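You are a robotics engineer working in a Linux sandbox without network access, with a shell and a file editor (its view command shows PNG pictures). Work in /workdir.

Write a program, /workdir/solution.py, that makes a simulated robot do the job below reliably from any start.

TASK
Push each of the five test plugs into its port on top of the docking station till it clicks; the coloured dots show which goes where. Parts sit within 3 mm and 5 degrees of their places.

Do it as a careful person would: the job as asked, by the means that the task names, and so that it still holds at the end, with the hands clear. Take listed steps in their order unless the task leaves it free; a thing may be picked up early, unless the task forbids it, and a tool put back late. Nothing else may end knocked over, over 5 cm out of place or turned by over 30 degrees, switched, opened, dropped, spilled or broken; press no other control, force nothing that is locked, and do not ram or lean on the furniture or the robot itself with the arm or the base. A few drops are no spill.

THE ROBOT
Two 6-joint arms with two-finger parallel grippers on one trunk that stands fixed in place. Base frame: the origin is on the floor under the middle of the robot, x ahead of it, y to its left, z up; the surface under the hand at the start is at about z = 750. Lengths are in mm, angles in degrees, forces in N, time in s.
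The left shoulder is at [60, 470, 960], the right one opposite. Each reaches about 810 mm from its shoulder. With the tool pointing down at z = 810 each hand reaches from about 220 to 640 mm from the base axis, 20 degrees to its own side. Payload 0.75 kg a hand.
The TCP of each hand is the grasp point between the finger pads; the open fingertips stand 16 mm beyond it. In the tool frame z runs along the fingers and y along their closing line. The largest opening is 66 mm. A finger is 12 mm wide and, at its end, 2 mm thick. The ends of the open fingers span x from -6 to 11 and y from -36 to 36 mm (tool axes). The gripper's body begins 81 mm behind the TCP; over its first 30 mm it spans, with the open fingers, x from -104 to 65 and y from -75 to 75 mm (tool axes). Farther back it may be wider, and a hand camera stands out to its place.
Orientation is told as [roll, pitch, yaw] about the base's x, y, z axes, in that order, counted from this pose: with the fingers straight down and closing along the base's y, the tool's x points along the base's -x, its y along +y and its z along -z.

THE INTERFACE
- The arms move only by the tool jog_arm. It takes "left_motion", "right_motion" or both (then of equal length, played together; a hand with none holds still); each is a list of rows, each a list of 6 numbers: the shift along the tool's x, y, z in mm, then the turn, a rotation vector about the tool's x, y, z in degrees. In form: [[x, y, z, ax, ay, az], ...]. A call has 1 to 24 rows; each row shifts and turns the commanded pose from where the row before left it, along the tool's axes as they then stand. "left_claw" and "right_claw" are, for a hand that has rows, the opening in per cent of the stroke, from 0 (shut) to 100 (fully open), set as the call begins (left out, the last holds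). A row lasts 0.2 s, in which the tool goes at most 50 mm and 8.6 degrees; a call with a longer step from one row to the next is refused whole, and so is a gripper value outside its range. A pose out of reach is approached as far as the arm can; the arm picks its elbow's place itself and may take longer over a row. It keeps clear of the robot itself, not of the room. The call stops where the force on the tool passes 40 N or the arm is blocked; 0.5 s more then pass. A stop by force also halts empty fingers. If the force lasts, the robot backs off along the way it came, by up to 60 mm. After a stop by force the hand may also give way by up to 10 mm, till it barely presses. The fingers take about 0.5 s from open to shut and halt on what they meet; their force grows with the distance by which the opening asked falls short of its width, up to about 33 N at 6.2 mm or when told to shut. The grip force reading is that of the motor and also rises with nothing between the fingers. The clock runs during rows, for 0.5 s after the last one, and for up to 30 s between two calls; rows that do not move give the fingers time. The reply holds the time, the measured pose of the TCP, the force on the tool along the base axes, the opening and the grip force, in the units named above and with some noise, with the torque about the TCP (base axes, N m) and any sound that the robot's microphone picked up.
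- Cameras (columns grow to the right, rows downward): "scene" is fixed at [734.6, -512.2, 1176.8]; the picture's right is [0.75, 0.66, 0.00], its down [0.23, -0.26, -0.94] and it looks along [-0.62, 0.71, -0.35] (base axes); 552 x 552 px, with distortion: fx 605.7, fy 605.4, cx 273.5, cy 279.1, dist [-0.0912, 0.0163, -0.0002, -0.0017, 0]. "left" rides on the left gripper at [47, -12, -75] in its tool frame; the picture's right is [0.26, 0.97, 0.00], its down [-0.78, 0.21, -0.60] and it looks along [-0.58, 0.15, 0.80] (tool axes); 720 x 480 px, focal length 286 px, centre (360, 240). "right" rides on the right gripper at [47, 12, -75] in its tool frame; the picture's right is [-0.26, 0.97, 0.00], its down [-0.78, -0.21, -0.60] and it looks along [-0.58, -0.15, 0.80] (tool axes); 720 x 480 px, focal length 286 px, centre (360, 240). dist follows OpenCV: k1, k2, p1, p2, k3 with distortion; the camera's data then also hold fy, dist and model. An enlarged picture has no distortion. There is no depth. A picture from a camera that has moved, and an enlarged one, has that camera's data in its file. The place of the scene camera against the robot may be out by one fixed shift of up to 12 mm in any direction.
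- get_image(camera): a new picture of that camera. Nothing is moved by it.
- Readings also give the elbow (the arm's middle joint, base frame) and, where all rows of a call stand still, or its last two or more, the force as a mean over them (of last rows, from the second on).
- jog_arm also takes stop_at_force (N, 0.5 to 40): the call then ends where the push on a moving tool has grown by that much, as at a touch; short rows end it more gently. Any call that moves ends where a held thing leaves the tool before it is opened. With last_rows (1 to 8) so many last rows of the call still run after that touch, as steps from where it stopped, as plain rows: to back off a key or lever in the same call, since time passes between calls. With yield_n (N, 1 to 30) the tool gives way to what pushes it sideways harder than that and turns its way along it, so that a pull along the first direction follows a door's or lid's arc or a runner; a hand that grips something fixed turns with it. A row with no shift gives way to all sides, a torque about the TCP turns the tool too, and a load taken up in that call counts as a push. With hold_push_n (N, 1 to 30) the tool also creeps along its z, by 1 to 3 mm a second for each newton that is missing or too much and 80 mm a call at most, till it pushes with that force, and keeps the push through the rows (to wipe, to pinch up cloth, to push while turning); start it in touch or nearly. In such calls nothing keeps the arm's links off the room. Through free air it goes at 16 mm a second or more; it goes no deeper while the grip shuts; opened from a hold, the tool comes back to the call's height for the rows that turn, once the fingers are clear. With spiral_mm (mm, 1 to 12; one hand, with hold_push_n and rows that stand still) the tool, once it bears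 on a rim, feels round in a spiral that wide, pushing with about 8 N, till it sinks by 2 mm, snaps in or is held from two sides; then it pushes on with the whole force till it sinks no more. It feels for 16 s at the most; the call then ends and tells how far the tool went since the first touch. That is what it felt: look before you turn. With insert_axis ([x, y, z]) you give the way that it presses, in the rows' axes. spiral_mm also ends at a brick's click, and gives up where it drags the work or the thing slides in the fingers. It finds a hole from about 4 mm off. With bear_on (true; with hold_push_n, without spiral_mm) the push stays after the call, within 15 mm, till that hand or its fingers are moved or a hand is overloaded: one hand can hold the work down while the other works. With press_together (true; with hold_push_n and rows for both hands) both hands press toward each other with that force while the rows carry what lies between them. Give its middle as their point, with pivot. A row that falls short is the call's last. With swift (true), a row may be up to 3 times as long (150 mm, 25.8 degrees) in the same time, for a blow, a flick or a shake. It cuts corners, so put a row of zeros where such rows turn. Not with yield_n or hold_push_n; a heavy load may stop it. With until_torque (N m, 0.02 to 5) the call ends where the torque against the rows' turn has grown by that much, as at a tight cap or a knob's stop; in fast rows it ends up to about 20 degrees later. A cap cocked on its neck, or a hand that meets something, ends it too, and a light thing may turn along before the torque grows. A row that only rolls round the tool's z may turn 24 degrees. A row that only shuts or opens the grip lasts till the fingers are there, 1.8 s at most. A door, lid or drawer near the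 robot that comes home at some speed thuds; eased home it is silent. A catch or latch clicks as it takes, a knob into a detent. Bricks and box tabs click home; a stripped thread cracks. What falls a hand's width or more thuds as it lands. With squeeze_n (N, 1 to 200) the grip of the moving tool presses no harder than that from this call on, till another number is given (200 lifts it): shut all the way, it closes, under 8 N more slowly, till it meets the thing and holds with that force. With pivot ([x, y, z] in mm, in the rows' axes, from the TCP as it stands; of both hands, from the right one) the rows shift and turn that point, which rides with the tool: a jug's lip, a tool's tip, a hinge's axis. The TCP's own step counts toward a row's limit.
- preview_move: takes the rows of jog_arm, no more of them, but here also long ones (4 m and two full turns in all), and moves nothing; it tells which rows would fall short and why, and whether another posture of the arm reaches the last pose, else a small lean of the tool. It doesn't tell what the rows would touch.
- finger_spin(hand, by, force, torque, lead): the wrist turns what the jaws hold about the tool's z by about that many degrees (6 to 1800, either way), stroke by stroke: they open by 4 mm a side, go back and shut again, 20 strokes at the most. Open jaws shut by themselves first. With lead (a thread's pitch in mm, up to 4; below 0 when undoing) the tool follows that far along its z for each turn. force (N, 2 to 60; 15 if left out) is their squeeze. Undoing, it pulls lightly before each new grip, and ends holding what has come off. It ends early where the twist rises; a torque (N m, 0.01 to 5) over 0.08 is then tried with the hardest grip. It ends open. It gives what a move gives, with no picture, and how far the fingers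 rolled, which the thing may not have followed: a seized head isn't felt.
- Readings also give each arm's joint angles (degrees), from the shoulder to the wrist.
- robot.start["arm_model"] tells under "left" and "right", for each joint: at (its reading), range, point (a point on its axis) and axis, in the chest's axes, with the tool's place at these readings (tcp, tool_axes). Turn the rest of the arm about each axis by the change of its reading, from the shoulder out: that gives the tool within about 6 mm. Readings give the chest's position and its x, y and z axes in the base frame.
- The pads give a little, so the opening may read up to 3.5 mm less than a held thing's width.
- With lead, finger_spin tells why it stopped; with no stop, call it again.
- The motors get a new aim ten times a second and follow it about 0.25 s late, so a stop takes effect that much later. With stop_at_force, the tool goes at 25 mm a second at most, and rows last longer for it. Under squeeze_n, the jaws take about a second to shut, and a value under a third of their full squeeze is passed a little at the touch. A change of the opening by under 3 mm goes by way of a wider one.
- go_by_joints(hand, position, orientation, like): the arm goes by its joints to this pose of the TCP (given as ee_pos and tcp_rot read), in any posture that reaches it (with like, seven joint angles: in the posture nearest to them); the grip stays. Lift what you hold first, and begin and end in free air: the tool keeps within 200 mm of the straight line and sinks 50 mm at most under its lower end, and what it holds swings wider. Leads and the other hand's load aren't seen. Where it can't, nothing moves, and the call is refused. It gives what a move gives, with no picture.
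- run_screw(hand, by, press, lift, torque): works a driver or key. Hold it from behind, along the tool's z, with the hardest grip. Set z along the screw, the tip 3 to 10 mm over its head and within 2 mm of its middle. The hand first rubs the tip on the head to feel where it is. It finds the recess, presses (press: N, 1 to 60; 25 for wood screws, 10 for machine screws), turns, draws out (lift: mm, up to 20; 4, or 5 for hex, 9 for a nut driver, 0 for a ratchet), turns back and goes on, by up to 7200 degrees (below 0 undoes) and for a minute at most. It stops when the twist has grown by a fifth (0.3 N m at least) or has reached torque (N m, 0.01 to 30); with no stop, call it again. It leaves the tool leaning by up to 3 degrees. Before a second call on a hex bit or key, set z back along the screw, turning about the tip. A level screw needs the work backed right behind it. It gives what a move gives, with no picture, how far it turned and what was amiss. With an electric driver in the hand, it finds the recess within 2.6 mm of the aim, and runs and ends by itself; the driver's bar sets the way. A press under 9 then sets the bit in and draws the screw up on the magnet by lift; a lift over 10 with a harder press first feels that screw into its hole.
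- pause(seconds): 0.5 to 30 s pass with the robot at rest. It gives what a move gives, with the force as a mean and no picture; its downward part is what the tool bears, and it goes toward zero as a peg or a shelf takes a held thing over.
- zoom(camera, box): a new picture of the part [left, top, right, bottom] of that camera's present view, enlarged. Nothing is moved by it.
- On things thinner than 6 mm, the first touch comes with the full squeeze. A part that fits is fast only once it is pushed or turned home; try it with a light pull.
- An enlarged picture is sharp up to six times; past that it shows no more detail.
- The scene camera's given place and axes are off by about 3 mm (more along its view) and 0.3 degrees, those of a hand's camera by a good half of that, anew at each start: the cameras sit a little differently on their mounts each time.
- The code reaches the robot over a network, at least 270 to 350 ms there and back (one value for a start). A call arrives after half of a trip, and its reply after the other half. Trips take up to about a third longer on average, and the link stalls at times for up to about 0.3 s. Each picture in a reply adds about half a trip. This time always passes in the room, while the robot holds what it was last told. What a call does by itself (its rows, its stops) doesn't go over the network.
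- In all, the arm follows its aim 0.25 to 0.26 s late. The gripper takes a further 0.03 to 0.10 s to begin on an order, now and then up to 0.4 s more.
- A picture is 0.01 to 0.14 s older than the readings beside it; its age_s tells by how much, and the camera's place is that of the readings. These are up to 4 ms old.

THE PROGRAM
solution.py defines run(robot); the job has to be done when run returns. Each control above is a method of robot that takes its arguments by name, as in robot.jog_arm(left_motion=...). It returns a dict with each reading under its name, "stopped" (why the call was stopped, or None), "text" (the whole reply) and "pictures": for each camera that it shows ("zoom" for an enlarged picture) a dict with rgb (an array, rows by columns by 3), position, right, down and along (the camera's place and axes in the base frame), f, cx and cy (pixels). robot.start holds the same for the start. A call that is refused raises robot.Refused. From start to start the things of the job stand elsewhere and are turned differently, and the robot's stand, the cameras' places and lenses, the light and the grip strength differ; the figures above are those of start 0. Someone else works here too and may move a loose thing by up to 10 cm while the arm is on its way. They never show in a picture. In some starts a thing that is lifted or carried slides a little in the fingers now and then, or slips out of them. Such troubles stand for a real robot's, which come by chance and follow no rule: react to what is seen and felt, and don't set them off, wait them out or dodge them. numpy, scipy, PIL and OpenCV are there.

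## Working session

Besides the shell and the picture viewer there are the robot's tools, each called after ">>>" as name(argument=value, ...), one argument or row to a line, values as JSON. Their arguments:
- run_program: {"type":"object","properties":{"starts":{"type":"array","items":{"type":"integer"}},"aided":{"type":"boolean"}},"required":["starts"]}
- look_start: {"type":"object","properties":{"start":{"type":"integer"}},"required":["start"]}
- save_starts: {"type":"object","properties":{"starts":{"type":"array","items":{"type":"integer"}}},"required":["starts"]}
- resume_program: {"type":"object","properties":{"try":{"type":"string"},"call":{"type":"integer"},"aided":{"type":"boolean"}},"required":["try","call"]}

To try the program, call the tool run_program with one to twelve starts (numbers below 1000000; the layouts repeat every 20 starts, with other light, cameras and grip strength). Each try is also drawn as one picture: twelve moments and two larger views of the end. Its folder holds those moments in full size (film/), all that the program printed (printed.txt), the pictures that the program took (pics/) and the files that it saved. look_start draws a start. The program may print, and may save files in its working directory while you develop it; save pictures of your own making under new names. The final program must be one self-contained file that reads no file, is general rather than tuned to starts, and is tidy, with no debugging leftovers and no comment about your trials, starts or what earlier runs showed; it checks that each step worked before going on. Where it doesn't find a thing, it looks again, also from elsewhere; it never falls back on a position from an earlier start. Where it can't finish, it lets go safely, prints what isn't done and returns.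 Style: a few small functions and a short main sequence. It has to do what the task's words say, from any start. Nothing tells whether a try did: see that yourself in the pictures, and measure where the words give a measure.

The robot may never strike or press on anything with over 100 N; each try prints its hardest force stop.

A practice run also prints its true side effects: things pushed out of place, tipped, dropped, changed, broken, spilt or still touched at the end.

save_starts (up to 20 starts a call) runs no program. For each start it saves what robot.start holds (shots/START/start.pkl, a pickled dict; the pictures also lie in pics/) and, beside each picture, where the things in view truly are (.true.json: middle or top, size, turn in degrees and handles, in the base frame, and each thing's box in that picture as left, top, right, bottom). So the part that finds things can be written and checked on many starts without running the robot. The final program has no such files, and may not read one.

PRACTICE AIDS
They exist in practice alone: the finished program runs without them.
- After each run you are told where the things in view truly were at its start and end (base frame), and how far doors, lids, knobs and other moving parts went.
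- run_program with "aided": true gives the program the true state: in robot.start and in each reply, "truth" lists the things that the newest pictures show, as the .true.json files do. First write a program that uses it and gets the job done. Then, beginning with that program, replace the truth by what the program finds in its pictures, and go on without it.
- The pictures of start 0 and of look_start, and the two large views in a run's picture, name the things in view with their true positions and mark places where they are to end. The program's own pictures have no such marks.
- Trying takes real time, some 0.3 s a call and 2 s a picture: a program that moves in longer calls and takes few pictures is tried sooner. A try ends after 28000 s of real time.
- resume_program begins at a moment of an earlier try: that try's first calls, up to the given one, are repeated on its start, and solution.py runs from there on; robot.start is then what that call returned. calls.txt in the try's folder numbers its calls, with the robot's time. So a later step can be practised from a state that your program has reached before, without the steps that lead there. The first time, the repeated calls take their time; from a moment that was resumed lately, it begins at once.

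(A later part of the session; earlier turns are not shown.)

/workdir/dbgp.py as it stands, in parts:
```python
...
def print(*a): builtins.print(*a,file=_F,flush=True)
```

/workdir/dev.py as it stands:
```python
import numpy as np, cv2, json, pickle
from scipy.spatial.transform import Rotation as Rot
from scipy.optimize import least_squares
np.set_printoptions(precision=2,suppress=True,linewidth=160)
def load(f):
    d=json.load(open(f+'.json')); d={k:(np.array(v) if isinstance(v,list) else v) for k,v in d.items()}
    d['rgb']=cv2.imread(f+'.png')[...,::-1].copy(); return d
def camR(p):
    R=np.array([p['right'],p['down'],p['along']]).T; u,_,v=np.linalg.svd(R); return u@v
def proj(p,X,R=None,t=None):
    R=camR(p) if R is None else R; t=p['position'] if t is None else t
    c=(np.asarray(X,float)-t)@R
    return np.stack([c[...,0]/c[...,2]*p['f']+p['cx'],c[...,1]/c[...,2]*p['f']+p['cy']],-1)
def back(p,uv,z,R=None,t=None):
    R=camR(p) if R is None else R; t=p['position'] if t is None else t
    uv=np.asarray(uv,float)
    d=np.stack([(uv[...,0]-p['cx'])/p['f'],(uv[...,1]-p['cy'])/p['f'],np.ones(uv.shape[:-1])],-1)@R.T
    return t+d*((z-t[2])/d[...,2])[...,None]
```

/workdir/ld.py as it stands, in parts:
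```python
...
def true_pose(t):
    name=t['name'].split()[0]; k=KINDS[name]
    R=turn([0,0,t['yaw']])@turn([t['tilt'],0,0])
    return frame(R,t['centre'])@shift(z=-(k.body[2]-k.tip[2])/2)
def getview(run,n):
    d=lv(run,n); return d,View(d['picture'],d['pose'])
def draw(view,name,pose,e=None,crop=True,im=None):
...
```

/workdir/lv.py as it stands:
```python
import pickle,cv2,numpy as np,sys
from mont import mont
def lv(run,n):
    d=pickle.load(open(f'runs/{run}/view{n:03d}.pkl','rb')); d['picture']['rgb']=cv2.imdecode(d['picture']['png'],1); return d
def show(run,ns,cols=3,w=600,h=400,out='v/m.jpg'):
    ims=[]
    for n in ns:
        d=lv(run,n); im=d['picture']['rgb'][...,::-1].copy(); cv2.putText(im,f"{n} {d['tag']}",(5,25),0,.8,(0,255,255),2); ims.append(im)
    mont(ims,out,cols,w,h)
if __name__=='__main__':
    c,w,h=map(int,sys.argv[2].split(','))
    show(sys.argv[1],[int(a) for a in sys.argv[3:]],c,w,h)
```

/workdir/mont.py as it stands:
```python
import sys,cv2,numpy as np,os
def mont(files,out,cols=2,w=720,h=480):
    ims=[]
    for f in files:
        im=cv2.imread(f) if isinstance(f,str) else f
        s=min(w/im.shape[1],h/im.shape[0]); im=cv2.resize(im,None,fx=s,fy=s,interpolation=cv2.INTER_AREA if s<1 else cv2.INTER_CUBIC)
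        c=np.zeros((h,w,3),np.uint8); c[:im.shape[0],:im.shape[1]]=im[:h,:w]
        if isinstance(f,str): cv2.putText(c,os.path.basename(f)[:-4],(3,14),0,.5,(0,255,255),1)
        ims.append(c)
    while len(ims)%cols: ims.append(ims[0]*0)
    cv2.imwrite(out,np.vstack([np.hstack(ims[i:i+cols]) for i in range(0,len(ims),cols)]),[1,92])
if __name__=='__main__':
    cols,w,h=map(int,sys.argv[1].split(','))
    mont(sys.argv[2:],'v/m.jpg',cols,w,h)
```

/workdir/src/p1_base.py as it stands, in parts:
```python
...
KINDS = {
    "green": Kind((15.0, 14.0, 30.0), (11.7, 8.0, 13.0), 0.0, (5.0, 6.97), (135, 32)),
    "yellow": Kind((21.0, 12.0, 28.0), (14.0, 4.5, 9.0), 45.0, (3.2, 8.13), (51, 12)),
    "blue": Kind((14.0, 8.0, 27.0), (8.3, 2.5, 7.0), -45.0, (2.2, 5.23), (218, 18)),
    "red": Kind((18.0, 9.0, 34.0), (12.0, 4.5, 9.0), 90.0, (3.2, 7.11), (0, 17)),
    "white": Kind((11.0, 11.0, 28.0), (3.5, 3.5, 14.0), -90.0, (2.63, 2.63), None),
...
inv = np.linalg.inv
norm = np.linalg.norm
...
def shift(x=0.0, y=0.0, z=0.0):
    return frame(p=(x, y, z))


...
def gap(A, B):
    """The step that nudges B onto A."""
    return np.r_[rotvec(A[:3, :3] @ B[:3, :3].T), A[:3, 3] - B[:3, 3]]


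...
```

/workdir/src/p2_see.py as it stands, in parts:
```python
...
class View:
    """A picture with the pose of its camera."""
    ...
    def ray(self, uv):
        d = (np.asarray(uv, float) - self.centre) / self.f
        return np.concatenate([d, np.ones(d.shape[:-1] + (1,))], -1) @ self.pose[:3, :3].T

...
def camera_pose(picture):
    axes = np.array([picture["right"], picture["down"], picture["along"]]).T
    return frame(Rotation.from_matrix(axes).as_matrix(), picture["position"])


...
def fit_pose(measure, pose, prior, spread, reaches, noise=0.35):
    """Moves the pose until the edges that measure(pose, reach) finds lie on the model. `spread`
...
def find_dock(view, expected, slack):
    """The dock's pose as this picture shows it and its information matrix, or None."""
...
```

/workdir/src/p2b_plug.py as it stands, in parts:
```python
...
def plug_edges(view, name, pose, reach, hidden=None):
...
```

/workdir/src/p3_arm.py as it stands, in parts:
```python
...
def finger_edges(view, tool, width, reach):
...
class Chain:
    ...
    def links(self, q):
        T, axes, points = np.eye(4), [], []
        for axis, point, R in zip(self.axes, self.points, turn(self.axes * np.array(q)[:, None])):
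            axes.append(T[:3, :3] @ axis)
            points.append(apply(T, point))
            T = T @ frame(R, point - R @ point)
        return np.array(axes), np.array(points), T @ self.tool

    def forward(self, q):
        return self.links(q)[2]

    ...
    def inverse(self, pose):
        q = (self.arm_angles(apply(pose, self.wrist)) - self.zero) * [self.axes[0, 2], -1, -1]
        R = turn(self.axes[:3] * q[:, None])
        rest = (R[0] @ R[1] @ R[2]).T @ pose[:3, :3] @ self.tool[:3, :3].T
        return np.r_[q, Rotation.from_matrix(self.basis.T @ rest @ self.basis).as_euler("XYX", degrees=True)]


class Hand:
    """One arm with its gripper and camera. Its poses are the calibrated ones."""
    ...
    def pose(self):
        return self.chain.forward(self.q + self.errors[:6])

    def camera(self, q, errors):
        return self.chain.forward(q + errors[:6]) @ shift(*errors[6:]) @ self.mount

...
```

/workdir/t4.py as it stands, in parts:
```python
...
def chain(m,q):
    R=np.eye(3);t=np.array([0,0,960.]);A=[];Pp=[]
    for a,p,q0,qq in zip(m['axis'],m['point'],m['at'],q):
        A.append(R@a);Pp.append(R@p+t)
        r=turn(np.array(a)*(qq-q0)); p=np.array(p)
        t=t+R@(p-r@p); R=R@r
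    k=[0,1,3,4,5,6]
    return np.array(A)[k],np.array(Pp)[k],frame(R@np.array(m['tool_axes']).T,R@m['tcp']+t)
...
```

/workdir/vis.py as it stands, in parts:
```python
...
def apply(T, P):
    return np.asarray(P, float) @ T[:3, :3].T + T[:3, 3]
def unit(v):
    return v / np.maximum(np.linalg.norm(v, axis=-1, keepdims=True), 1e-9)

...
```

View /workdir/v/m.jpg

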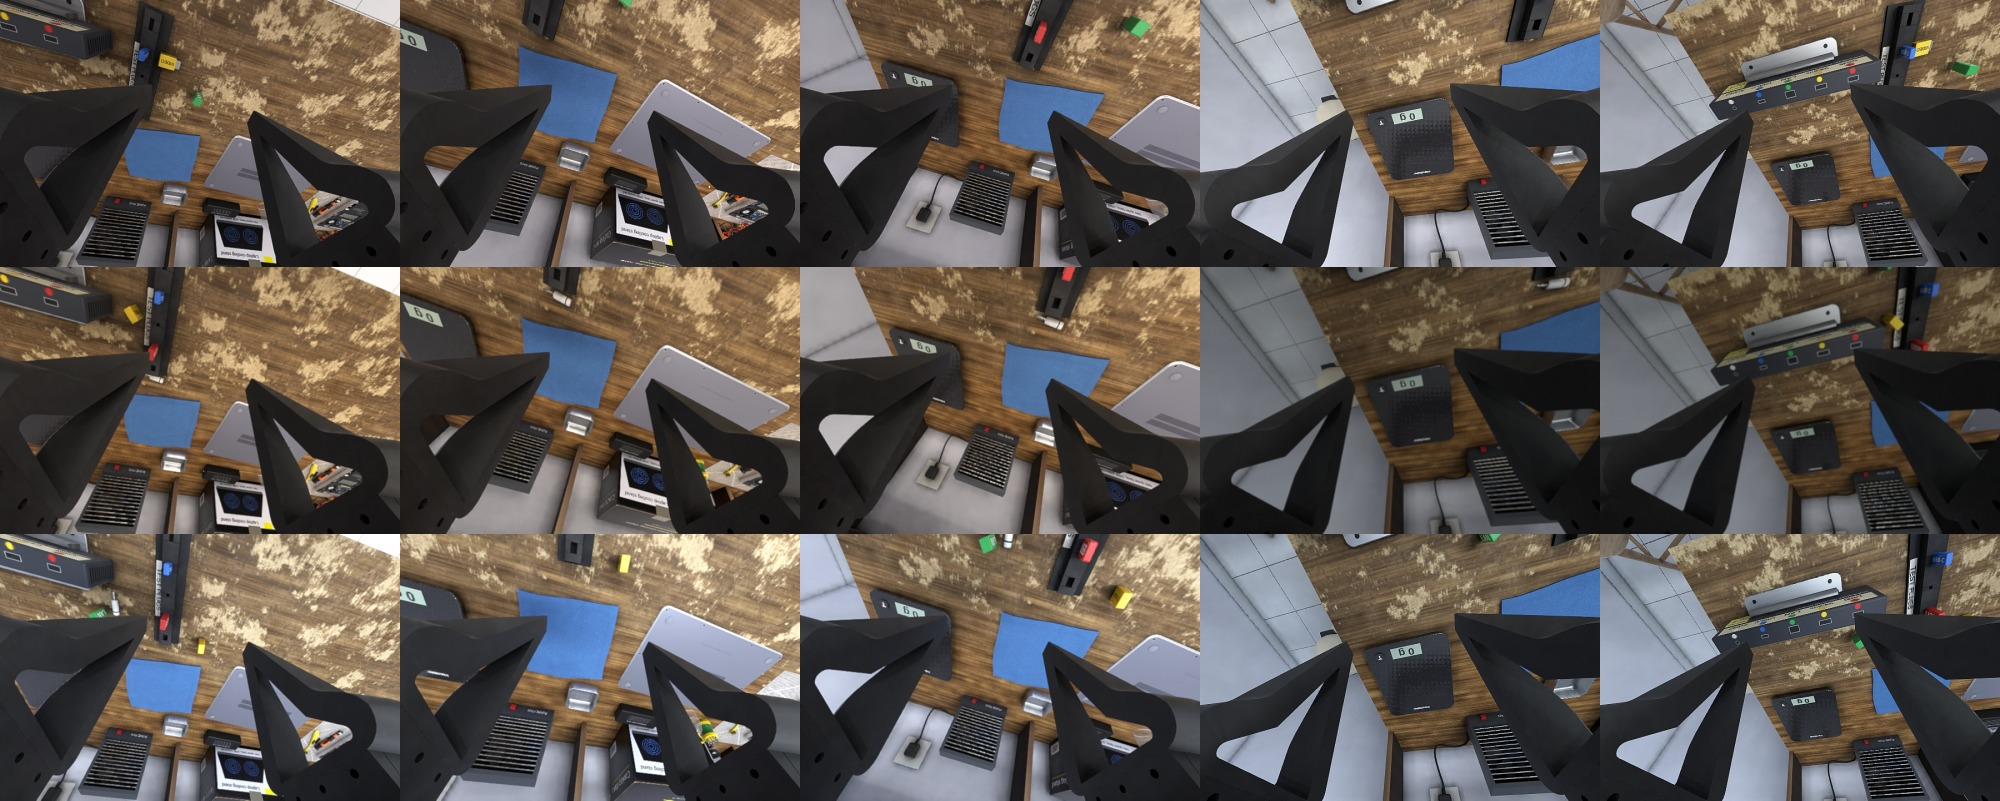

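```bash
cd /workdir; tail -12 runs/007_start12/dbg.txt | cut -c1-150; cat >> ld.py <<'EOF'
import glob
def views(run,tags):
    for n in range(len(glob.glob(f'runs/{run}/view*'))):
        d=pickle.load(open(f'runs/{run}/view{n:03d}.pkl','rb'))
        if d['tag'].startswith(tags): yield (n,*getview(run,n))
def truth_of(run,d,name):
    m=pickle.load(open(f'runs/{run}/meta.pkl','rb'))
    t=[t for t in d['truth']+m['truth'] if t['name'].startswith(name)][0]
    return m['M']@true_pose(t)
EOF
cat > t19.py <<'EOF'
exec(open('ld.py').read())
ims=[]
for s in (3,12,15,18,7,0):
    run=f'007_start{s}'
    for n,d,v in views(run,('near','far')):
        name=d['tag'].split()[1]; P=truth_of(run,d,name)
        r=v.pose[:3,:3]
        fs=[fit_pose(lambda T,r:plug_edges(v,name,T,r),shift(*(r@[a,b,0]))@P,shift(*(r@[a,b,0]))@P,(2,2,3,6,6,6),(3,2,1.5,1,.6,.4),0.5) for a in (-4,0,4) for b in (-4,0,4)]
        T,c,info=max(fs,key=lambda f:f[1]); g=gap(T,P); ray=unit(P[:3,3]-v.eye)
        if d['tag'].startswith('near'):
            print(s,n,d['tag'],d['hand'],c,g,'along %.1f'%(g[3:]@ray),'at true z',(g[3:]-ray*g[5]/ray[2])[:2]); ims.append(draw(v,name,T,plug_edges(v,name,T,.5),crop=(s,n)!=(12,23)))
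mont(ims,'v/m.jpg',6,320,320)
EOF
python3 t19.py
```

```text
  98.0    [view 21 left f=770]
  99.7       jog l 1 {'left_claw': 68.18181818181819} [469.45 104.86 823.71] F [-3.1  2.   2.3] w 44.8  
 101.8       jog l 6  [467.73 108.06 918.04] F [ 0.4  0.7 -5.8] w 44.8  
 106.7       jog l 20  [330.2   43.06 926.44] F [  9.7 -15.8   0.4] w 44.8  
 109.3       jog l 9  [328.04  39.65 812.99] F [ 0.2 -2.6  3.9] w 44.8  
 109.3    [view 22 left f=717]
 111.2       jog r 1 {'right_claw': 68.18181818181819} [ 328.46 -400.95 1021.01] F [7.2 2.1 3.2] w 45.0  
 113.3       jog l 6  [326.37  43.17 914.8 ] F [ 0.4 -0.4 -6.1] w 44.8  
 118.4       jog l 21  [ 328.25  400.4  1024.73] F [ 8.4 -2.8  1.5] w 44.8  
 123.5       jog r 21  [ 293.08 -125.48  919.87] F [-5.6 -9.3 -0.2] w 45.0  
 126.0       jog r 8  [ 295.92 -121.24  806.25] F [1.4 2.8 4.3] w 45.0  
 126.0    [view 23 right f=761]
3 21 near green left 96 [-1.21  0.89  0.34 -0.79  2.52 -1.19] along 1.9 at true z [-0.76  2.14]
3 22 near yellow left 101 [-1.22  3.66 -0.46 -3.13 -7.33  1.9 ] along -1.1 at true z [-3.32 -7.45]
3 23 near white left 104 [-2.72 -1.49 -0.01 -0.4   2.9   1.01] along -1.3 at true z [-0.17  2.82]
12 21 near green left 115 [ 0.15  0.58 -0.55 -5.19  3.6  -0.22] along 0.5 at true z [-5.14  3.65]
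12 22 near yellow left 40 [ 4.06  7.81 -0.61 -6.28  0.68 11.42] along -11.9 at true z [-5.13 -1.26]
12 23 near white right 11 [ 0.06 -0.05 -0.01  3.33  0.3  -1.8 ] along 2.9 at true z [ 2.66 -0.09]
15 23 near green right 100 [-0.01 -2.57 -0.95  0.39  0.59  3.99] along -3.7 at true z [0.3  1.77]
15 24 near yellow left 135 [-0.19 -0.11  0.38 -1.25  2.5   3.57] along -4.4 at true z [0.38 1.14]
18 24 near green right 116 [-2.16 -1.37 -2.25  0.37  4.78  4.23] along -1.7 at true z [-0.5   6.88]
18 25 near yellow left 135 [-0.18  0.17  0.13 -3.1   1.8   4.57] along -5.0 at true z [-1.8   2.36]
7 21 near green left 107 [ 0.01 -0.07  0.18 -0.65  1.38  3.23] along -3.5 at true z [-0.13  0.49]
7 22 near yellow left 120 [ 0.05  0.06 -0.07 -0.3   1.95  3.11] along -2.8 at true z [0.58 2.43]
7 23 near white left 113 [ 1.33  3.88  0.01 -0.97  2.71  1.28] along -1.1 at true z [-1.27  2.66]
0 20 near green left 111 [ 0.46 -0.27  1.14  0.47 -0.28  0.99] along -0.8 at true z [ 0.61 -0.55]
0 21 near yellow right 122 [-0.06 -0.06 -0.3   0.32  0.39  6.56] along -6.2 at true z [-0.12  2.44]
0 22 near white left 121 [ 4.87 -1.63 -0.73  0.18 -0.16  5.1 ] along -5.0 at true z [-0.71 -1.06]
```

View /workdir/v/m.jpg

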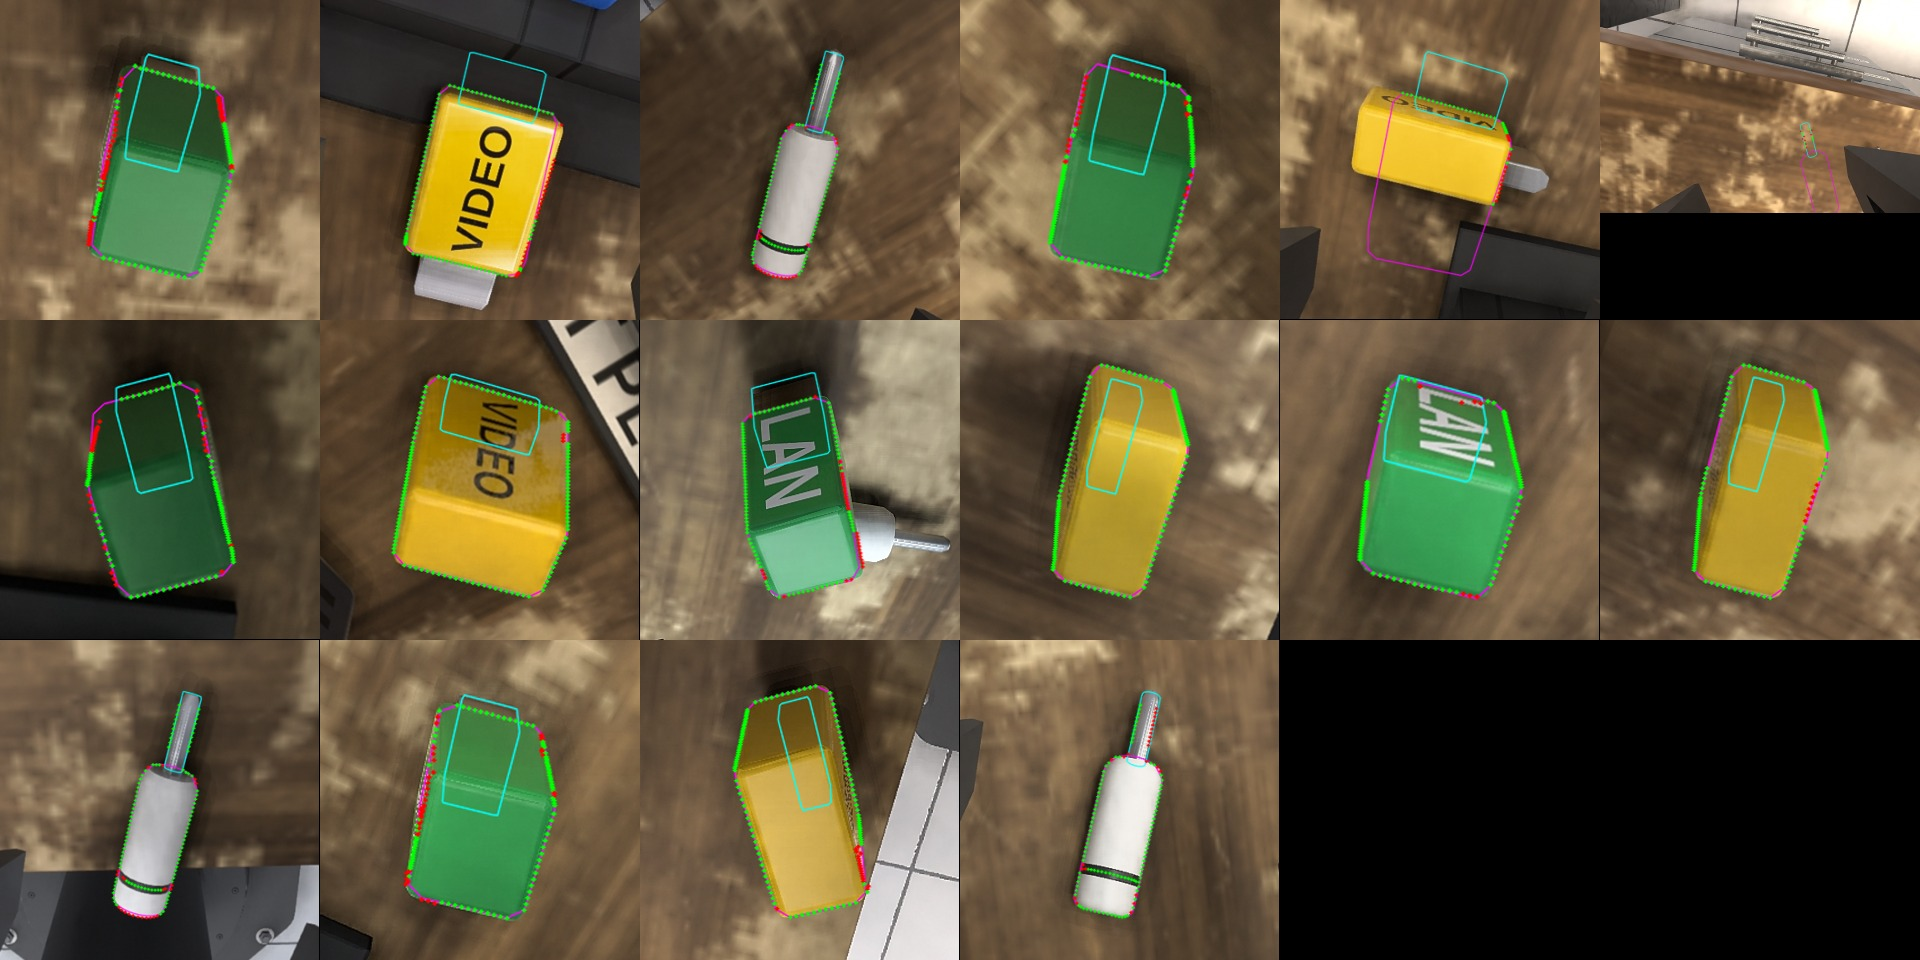

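```bash
cd /workdir; cat > t20.py <<'EOF'
exec(open('ld.py').read())
rows=[];ims=[]
for s in (3,12,15,18,7,0):
    run=f'007_start{s}'
    for n,d,v in views(run,('near','far')):
        name=d['tag'].split()[1]; P=truth_of(run,d,name)
        if name=='yellow' and s in (3,12): continue
        r=v.pose[:3,:3]
        fs=[fit_pose(lambda T,r:plug_edges(v,name,T,r),shift(*(r@[a,b,0]))@P,shift(*(r@[a,b,0]))@P,(.7,.7,3,9,9,9) if name!='white' else (1,3,1,9,9,9),(3,2,1.5,1,.6,.4),0.5) for a in (-4,0,4) for b in (-4,0,4)]
        T,c,info=max(fs,key=lambda f:f[1]); g=gap(T,P); ray=unit(P[:3,3]-v.eye); D=norm(P[:3,3]-v.eye)
        if c>70: rows.append((name,s,n,d['hand'][0],round(D),c,round(g[3:]@ray,1),round(float(np.sqrt(ray@inv(info)[3:,3:]@ray)),1),T))
for name in KINDS:
    print(name,[(s,h,D,float(a),sd) for m,s,n,h,D,c,a,sd,T in sorted(rows,key=lambda r:r[4]) if m==name])
pickle.dump(rows,open('fits20.pkl','wb'))
EOF
python3 t20.py
```

```text
green [(18, 'r', 137, -2.9, 0.8), (12, 'l', 143, 0.7, 1.0), (15, 'r', 146, -4.1, 1.0), (0, 'l', 148, -0.8, 1.0), (3, 'l', 149, 0.9, 1.0), (7, 'l', 149, 0.4, 1.0), (12, 'l', 269, 2.7, 1.5), (12, 'l', 288, 0.5, 1.7), (3, 'l', 300, 1.5, 1.6), (0, 'l', 301, -0.8, 1.6), (7, 'l', 316, 6.2, 2.2), (7, 'r', 321, 1.2, 1.8), (12, 'l', 323, 0.9, 2.7), (0, 'l', 350, 0.6, 2.4)]
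yellow [(15, 'l', 140, -4.4, 0.6), (0, 'r', 147, -6.2, 0.7), (18, 'l', 150, -5.1, 0.6), (7, 'l', 150, -2.8, 0.7), (18, 'l', 300, -3.8, 1.2), (7, 'l', 307, -1.0, 2.1), (18, 'l', 313, -1.5, 1.1), (15, 'l', 321, -5.2, 1.3), (15, 'r', 334, -3.3, 1.7), (18, 'l', 345, -3.1, 2.2)]
blue [(12, 'l', 290, -0.6, 2.0), (7, 'l', 290, 0.5, 1.9), (15, 'l', 292, -1.2, 1.8), (18, 'l', 296, -0.1, 1.9), (3, 'l', 300, 0.4, 2.1), (0, 'l', 300, -0.2, 1.9), (0, 'r', 320, -2.0, 1.9), (3, 'r', 329, -2.3, 2.0), (15, 'r', 331, -1.2, 2.0), (18, 'r', 340, -2.6, 2.0), (12, 'r', 345, -2.1, 2.0)]
red [(12, 'l', 244, -2.8, 2.1), (18, 'l', 271, -3.1, 1.1), (3, 'l', 273, -1.0, 2.4), (7, 'l', 276, -3.6, 1.1), (7, 'l', 309, -2.1, 2.1), (15, 'l', 313, -3.9, 1.9), (12, 'l', 315, -3.8, 2.0), (18, 'l', 317, -3.7, 2.0), (15, 'r', 354, 0.6, 2.7), (7, 'r', 358, -1.7, 1.6)]
white [(7, 'l', 133, -2.2, 0.7), (3, 'l', 134, -2.2, 0.7), (0, 'l', 141, -4.9, 0.6), (15, 'l', 292, -5.1, 1.9), (0, 'l', 311, 0.8, 1.5), (15, 'l', 319, -8.2, 1.4), (18, 'l', 356, 1.3, 1.5), (15, 'r', 364, -3.2, 2.5)]
```

```bash
cd /workdir; python3 - <<'EOF'
import pickle
L=pickle.load(open('runs/004_start0/log.pkl','rb')); print(type(L),len(L)); x=L[1] if isinstance(L,list) else L
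def sh(x,d=0):
    if isinstance(x,dict): return {k:sh(v,d+1) if d<1 else type(v).__name__ for k,v in x.items()}
    if isinstance(x,(list,tuple)) and len(x)<6 and d<2: return [sh(v,d+1) for v in x]
    return getattr(x,'shape',str(x)[:30])
print(str(sh(x))[:1500])
EOF
head -30 t7.py | cut -c1-200
```

```text
<class 'list'> 33
['right', {'stopped': 'NoneType', 'text': 'str', 'time': 'float', 'left_ee_pos': 'list', 'left_tcp_rot': 'list', 'left_force': 'list', 'left_ft_torque': 'list', 'left_width': 'float', 'left_gripper_force': 'float', 'left_joint angles': 'list', 'left_elbow': 'list', 'right_ee_pos': 'list', 'right_tcp_rot': 'list', 'right_force': 'list', 'right_ft_torque': 'list', 'right_width': 'float', 'right_gripper_force': 'float', 'right_joint angles': 'list', 'right_elbow': 'list', "right joints allow a turn about the tool's z of": 'list', 'chest position': 'list', 'chest axes': 'list', 'truth': 'list', 'pictures': 'dict', 'taken': 'str'}]
from dev import *
from mont import mont
def rect(s,z,x0,x1,y0,y1,k):
    p=load(f'shots/{s}/pics/000_scene')
    K=np.array([[p['f'],0,p['cx']],[0,p['fy'],p['cy']],[0,0,1]])
    xs,ys=np.meshgrid(np.arange(x1,x0,-1/k),np.arange(y1,y0,-1/k),indexing='ij')
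    X=(np.stack([xs,ys,z+0*xs],-1)-p['position'])@camR(p)
    m=cv2.projectPoints(X.reshape(-1,1,3),np.zeros(3),np.zeros(3),K,p['dist'])[0].reshape(xs.shape+(2,)).astype(np.float32)
    im=cv2.remap(p['rgb'],m[...,0],m[...,1],cv2.INTER_LINEAR)[...,::-1].copy()
    im=(255*(im/255.)**.7).astype(np.uint8)
    for x in range(x0//50*50+50,x1,50): im[int((x1-x)*k),::4]=(0,255,255); cv2.putText(im,str(x),(0,int((x1-x)*k)),0,.4,(0,0,255))
    for y in range(y0//50*50+50,y1,50): im[::4,int((y1-y)*k)]=(0,255,255); cv2.putText(im,str(y),(int((y1-y)*k),10),0,.4,(0,0,255))
    return im
mont([rect(7,875,0,300,-200,300,1.4),rect(9,875,0,300,100,600,1.4),rect(7,754,270,550,-250,200,1.55),rect(9,754,230,510,-300,150,1.55)],'v/m.jpg',2,700,435)
```

```bash
cd /workdir; cat > t21.py <<'EOF'
exec(open('ld.py').read())
class Rb: pass
def hands(s):
    r=Rb(); r.start=pickle.load(open(f'shots/{s}/start.pkl','rb')); H={n:Hand(r,n) for n in ('left','right')}
    for nm,h in H.items():
        v=View(r.start['pictures'][nm],h.camera(h.q,h.errors))
        tool,count,info=fit_pose(lambda T,reach:finger_edges(v,T,h.width,reach),h.pose,h.pose,(0.15,0.15,0.15,1.7,1.3,1.9),(3,2,1.5,1,.7,.5),.5)
        h.mount=inv(tool)@v.pose
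    th=json.load(open(f'shots/{s}/pics/000_scene.true.json'))['things']; d=[t for t in th if 'dock' in t['name']][0]
    return H,shift(*d['centre'][:2],836)
S=[]
for s in (0,9):
    H,D=hands(s); L=pickle.load(open(f'runs/004_start{s}/log.pkl','rb'))
    for nm,rep in L:
        if not rep.get('pictures') or nm not in rep['pictures']: continue
        p=rep['pictures'][nm]; h=H[nm]
        if 'rgb' not in p: p=dict(p,rgb=cv2.imdecode(p['png'],1))
        q=h.chain.inverse(camera_pose(p)@inv(h.stated_mount)); v=View(p,h.camera(q,h.errors)); f=find_dock(v,D,60)
        if f and q[4]>8 and abs(q[3])<120: S.append((f'4_{s}',nm,q,h.mount,inv(v.pose)@f[0],f[1],D,'dock',h.chain))
for run in ['006_start5']+[f'007_start{s}' for s in (3,12,15,18,7,0)]:
    s=int(run.split('start')[1]); H,D=hands(s)
    for n,d,v in views(run,('dock','survey') if run[2]=='7' else ('',)):
        if run[2]=='6' and n not in (0,1,2,3,4,5,6,10): continue
        h=H[d['hand']]; mount=d['mount'] if run[2]=='7' else h.mount; v=View(d['picture'],h.chain.forward(d['q']+d['errors'][:6])@mount); f=find_dock(v,D,60)
        if f: S.append((run,d['hand'],d['q'],mount,inv(v.pose)@f[0],f[1],D,'dock',h.chain))
    if run[2]=='7':
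        M=pickle.load(open(f'runs/{run}/meta.pkl','rb'))['M']
        for name,s2,n,_,dist,c,a,sd,T in pickle.load(open('fits20.pkl','rb')):
            if s2!=s: continue
            d,v=getview(run,n); P=inv(M)@truth_of(run,d,name)
            T,c,info=fit_pose(lambda T,r:plug_edges(v,name,T,r),T,T,(5,5,5,9,9,9),(.6,.4),0.5)
            C=inv(info)+np.diag(np.square([3,3,3,.4,.4,.4]))
            S.append((run,d['hand'],d['q'],d['mount'],inv(v.pose)@T,inv(C),P,name+' '+d['tag'][:3],H[d['hand']].chain))
pickle.dump(S,open('sight21.pkl','wb')); print(len(S),[(r,sum(x[0]==r for x in S)) for r in sorted({x[0] for x in S})])
EOF
python3 t21.py
cat > t22.py <<'EOF'
exec(open('ld.py').read())
S=pickle.load(open('sight21.pkl','rb')); keys=sorted({(x[0],x[1]) for x in S})
def torque(ch,q):
    ax,pt,T=ch.links(q); m=[(pt[2],1.0,2),(pt[4],0.8,4),(apply(T,[-10,0,-130]),1.0,6)]
    return np.array([sum(w*ax[i]@np.cross(p-pt[i],[0,0,-1]) for p,w,j in m if i<j) for i in range(6)])/1000
TAU=np.array([torque(x[8],x[2]) for x in S]); print('tau',TAU.mean(0),TAU.std(0))
# linearise
J=[];R=[];W=[]
for run,nm,q,mount,inc,info,P,kind,ch in S:
    f=lambda e:gap(ch.forward(q+e[:6])@shift(*e[6:])@mount@inc,P)
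    W.append(np.linalg.cholesky(inv(inv(info)+np.diag(np.square([.15,.15,.15,.5,.5,.5])))).T)
def solve(feat,label):
    F=[feat(x,t) for x,t in zip(S,TAU)]; k=F[0].shape[1]; x=np.zeros(9*len(keys)+k)
    for it in range(4):
        A=[];b=[];G=[]
        for (run,nm,q,mount,inc,info,P,kind,ch),w,ft in zip(S,W,F):
            i=keys.index((run,nm)); e=x[9*i:9*i+9]+ft@x[-k:]
            f=lambda e:gap(ch.forward(q+e[:6])@shift(*e[6:])@mount@inc,P)
            r=f(e); Jk=np.array([(f(e+.01*np.eye(9)[j])-r)/.01 for j in range(9)]).T; G.append(r)
            a=np.zeros((6,len(x))); a[:,9*i:9*i+9]=Jk; a[:,-k:]=Jk@ft; ww=1/np.sqrt(1+(w@r/3)**2) if it else np.ones(6)
            A.append(ww[:,None]*(w@a)); b.append(-ww*(w@r))
        pr=np.r_[np.tile(1/np.array([2,2,2,3,3,3,.5,.5,.5]),len(keys)),[.05]*k]
        A=np.vstack(A+[np.diag(pr)]); b=np.concatenate(b+[-pr*x]); x=x+np.linalg.lstsq(A,b,rcond=None)[0]
    G=np.array(G); dk=np.array([s[7]=='dock' for s in S]); nr=np.array([s[7].endswith('nea') for s in S])
    print(label,'cost %.0f'%(b@b),'dock',np.median(abs(G[dk]),0)*1.48,'near z',G[nr,5].mean().round(2),G[nr,5].std().round(2),'\n   c',x[-k:],'+-',np.sqrt(np.diag(inv(A.T@A)))[-k:])
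    return x[:-k].reshape(-1,9),G
def blk(*cols): return np.hstack([np.vstack([np.diag(c)[:,1:],np.zeros((3,5))]) for c in cols])
solve(lambda x,t:np.zeros((9,1)),'offsets')
o,G=solve(lambda x,t:blk(t),'flex'); print(o.mean(0),o.std(0))
o,G=solve(lambda x,t:blk(t,np.tanh(t/.01)),'flex+play'); print(o.mean(0),o.std(0))
o,G=solve(lambda x,t:np.vstack([np.diag(x[2]/100),np.zeros((3,6))]),'gain'); print(o.mean(0),o.std(0))
EOF
python3 t22.py
```

```text
Traceback (most recent call last):
  File "/workdir/t21.py", line 16, in <module>
    p=rep['pictures'][nm]; h=H[nm]
                             ~^^^^
KeyError: 'scene'
Traceback (most recent call last):
  File "/workdir/t22.py", line 2, in <module>
    S=pickle.load(open('sight21.pkl','rb')); keys=sorted({(x[0],x[1]) for x in S})
                  ~~~~^^^^^^^^^^^^^^^^^^^^
FileNotFoundError: [Errno 2] No such file or directory: 'sight21.pkl'
```

```bash
cd /workdir; sed -i "s/if not rep.get('pictures') or/if nm=='scene' or not rep.get('pictures') or/" t21.py; python3 t21.py && python3 t22.py
```

```text
170 [('006_start5', 8), ('007_start0', 17), ('007_start12', 16), ('007_start15', 20), ('007_start18', 19), ('007_start3', 15), ('007_start7', 19), ('4_0', 28), ('4_9', 28)]
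tau [0.   1.06 0.53 0.   0.01 0.  ] [0.   0.19 0.03 0.01 0.01 0.  ]
offsets cost 1034 dock [0.1  0.36 0.07 0.52 0.87 0.63] near z 1.76 2.23 
   c [0.] +- [20.]
flex cost 957 dock [0.13 0.32 0.08 0.42 0.79 0.59] near z 1.64 2.13 
   c [ 0.06 -0.34  3.38  9.02  5.97] +- [0.06 0.33 1.39 0.78 8.96]
[ 0.03 -0.71  0.54  0.02 -0.09  0.62  0.18  0.37 -0.19] [0.93 0.65 0.91 2.36 1.58 2.83 0.37 0.47 0.49]
flex+play cost 938 dock [0.13 0.31 0.08 0.42 0.68 0.57] near z 1.67 2.14 
   c [ 0.09 -0.4   8.6  12.35  0.47 -0.74  0.56 -0.1  -0.15  0.06] +- [ 0.06  0.36  3.27  1.1  19.94  0.48  0.51  0.06  0.04  0.24]
[ 0.03 -0.    0.    0.04 -0.03  0.62  0.19  0.36 -0.16] [0.93 0.65 0.91 2.37 1.58 2.83 0.42 0.47 0.49]
gain cost 948 dock [0.14 0.3  0.07 0.41 0.82 0.54] near z 1.47 2.13 
   c [ 0.54  0.47  0.26 -0.28 -0.51 -0.05] +- [0.1  0.13 0.1  0.16 0.08 0.05]
[-0.29 -0.68 -0.03  0.09  0.57  0.62  0.33  0.35 -0.2 ] [0.94 0.65 0.9  2.38 1.57 2.83 0.42 0.49 0.45]
```

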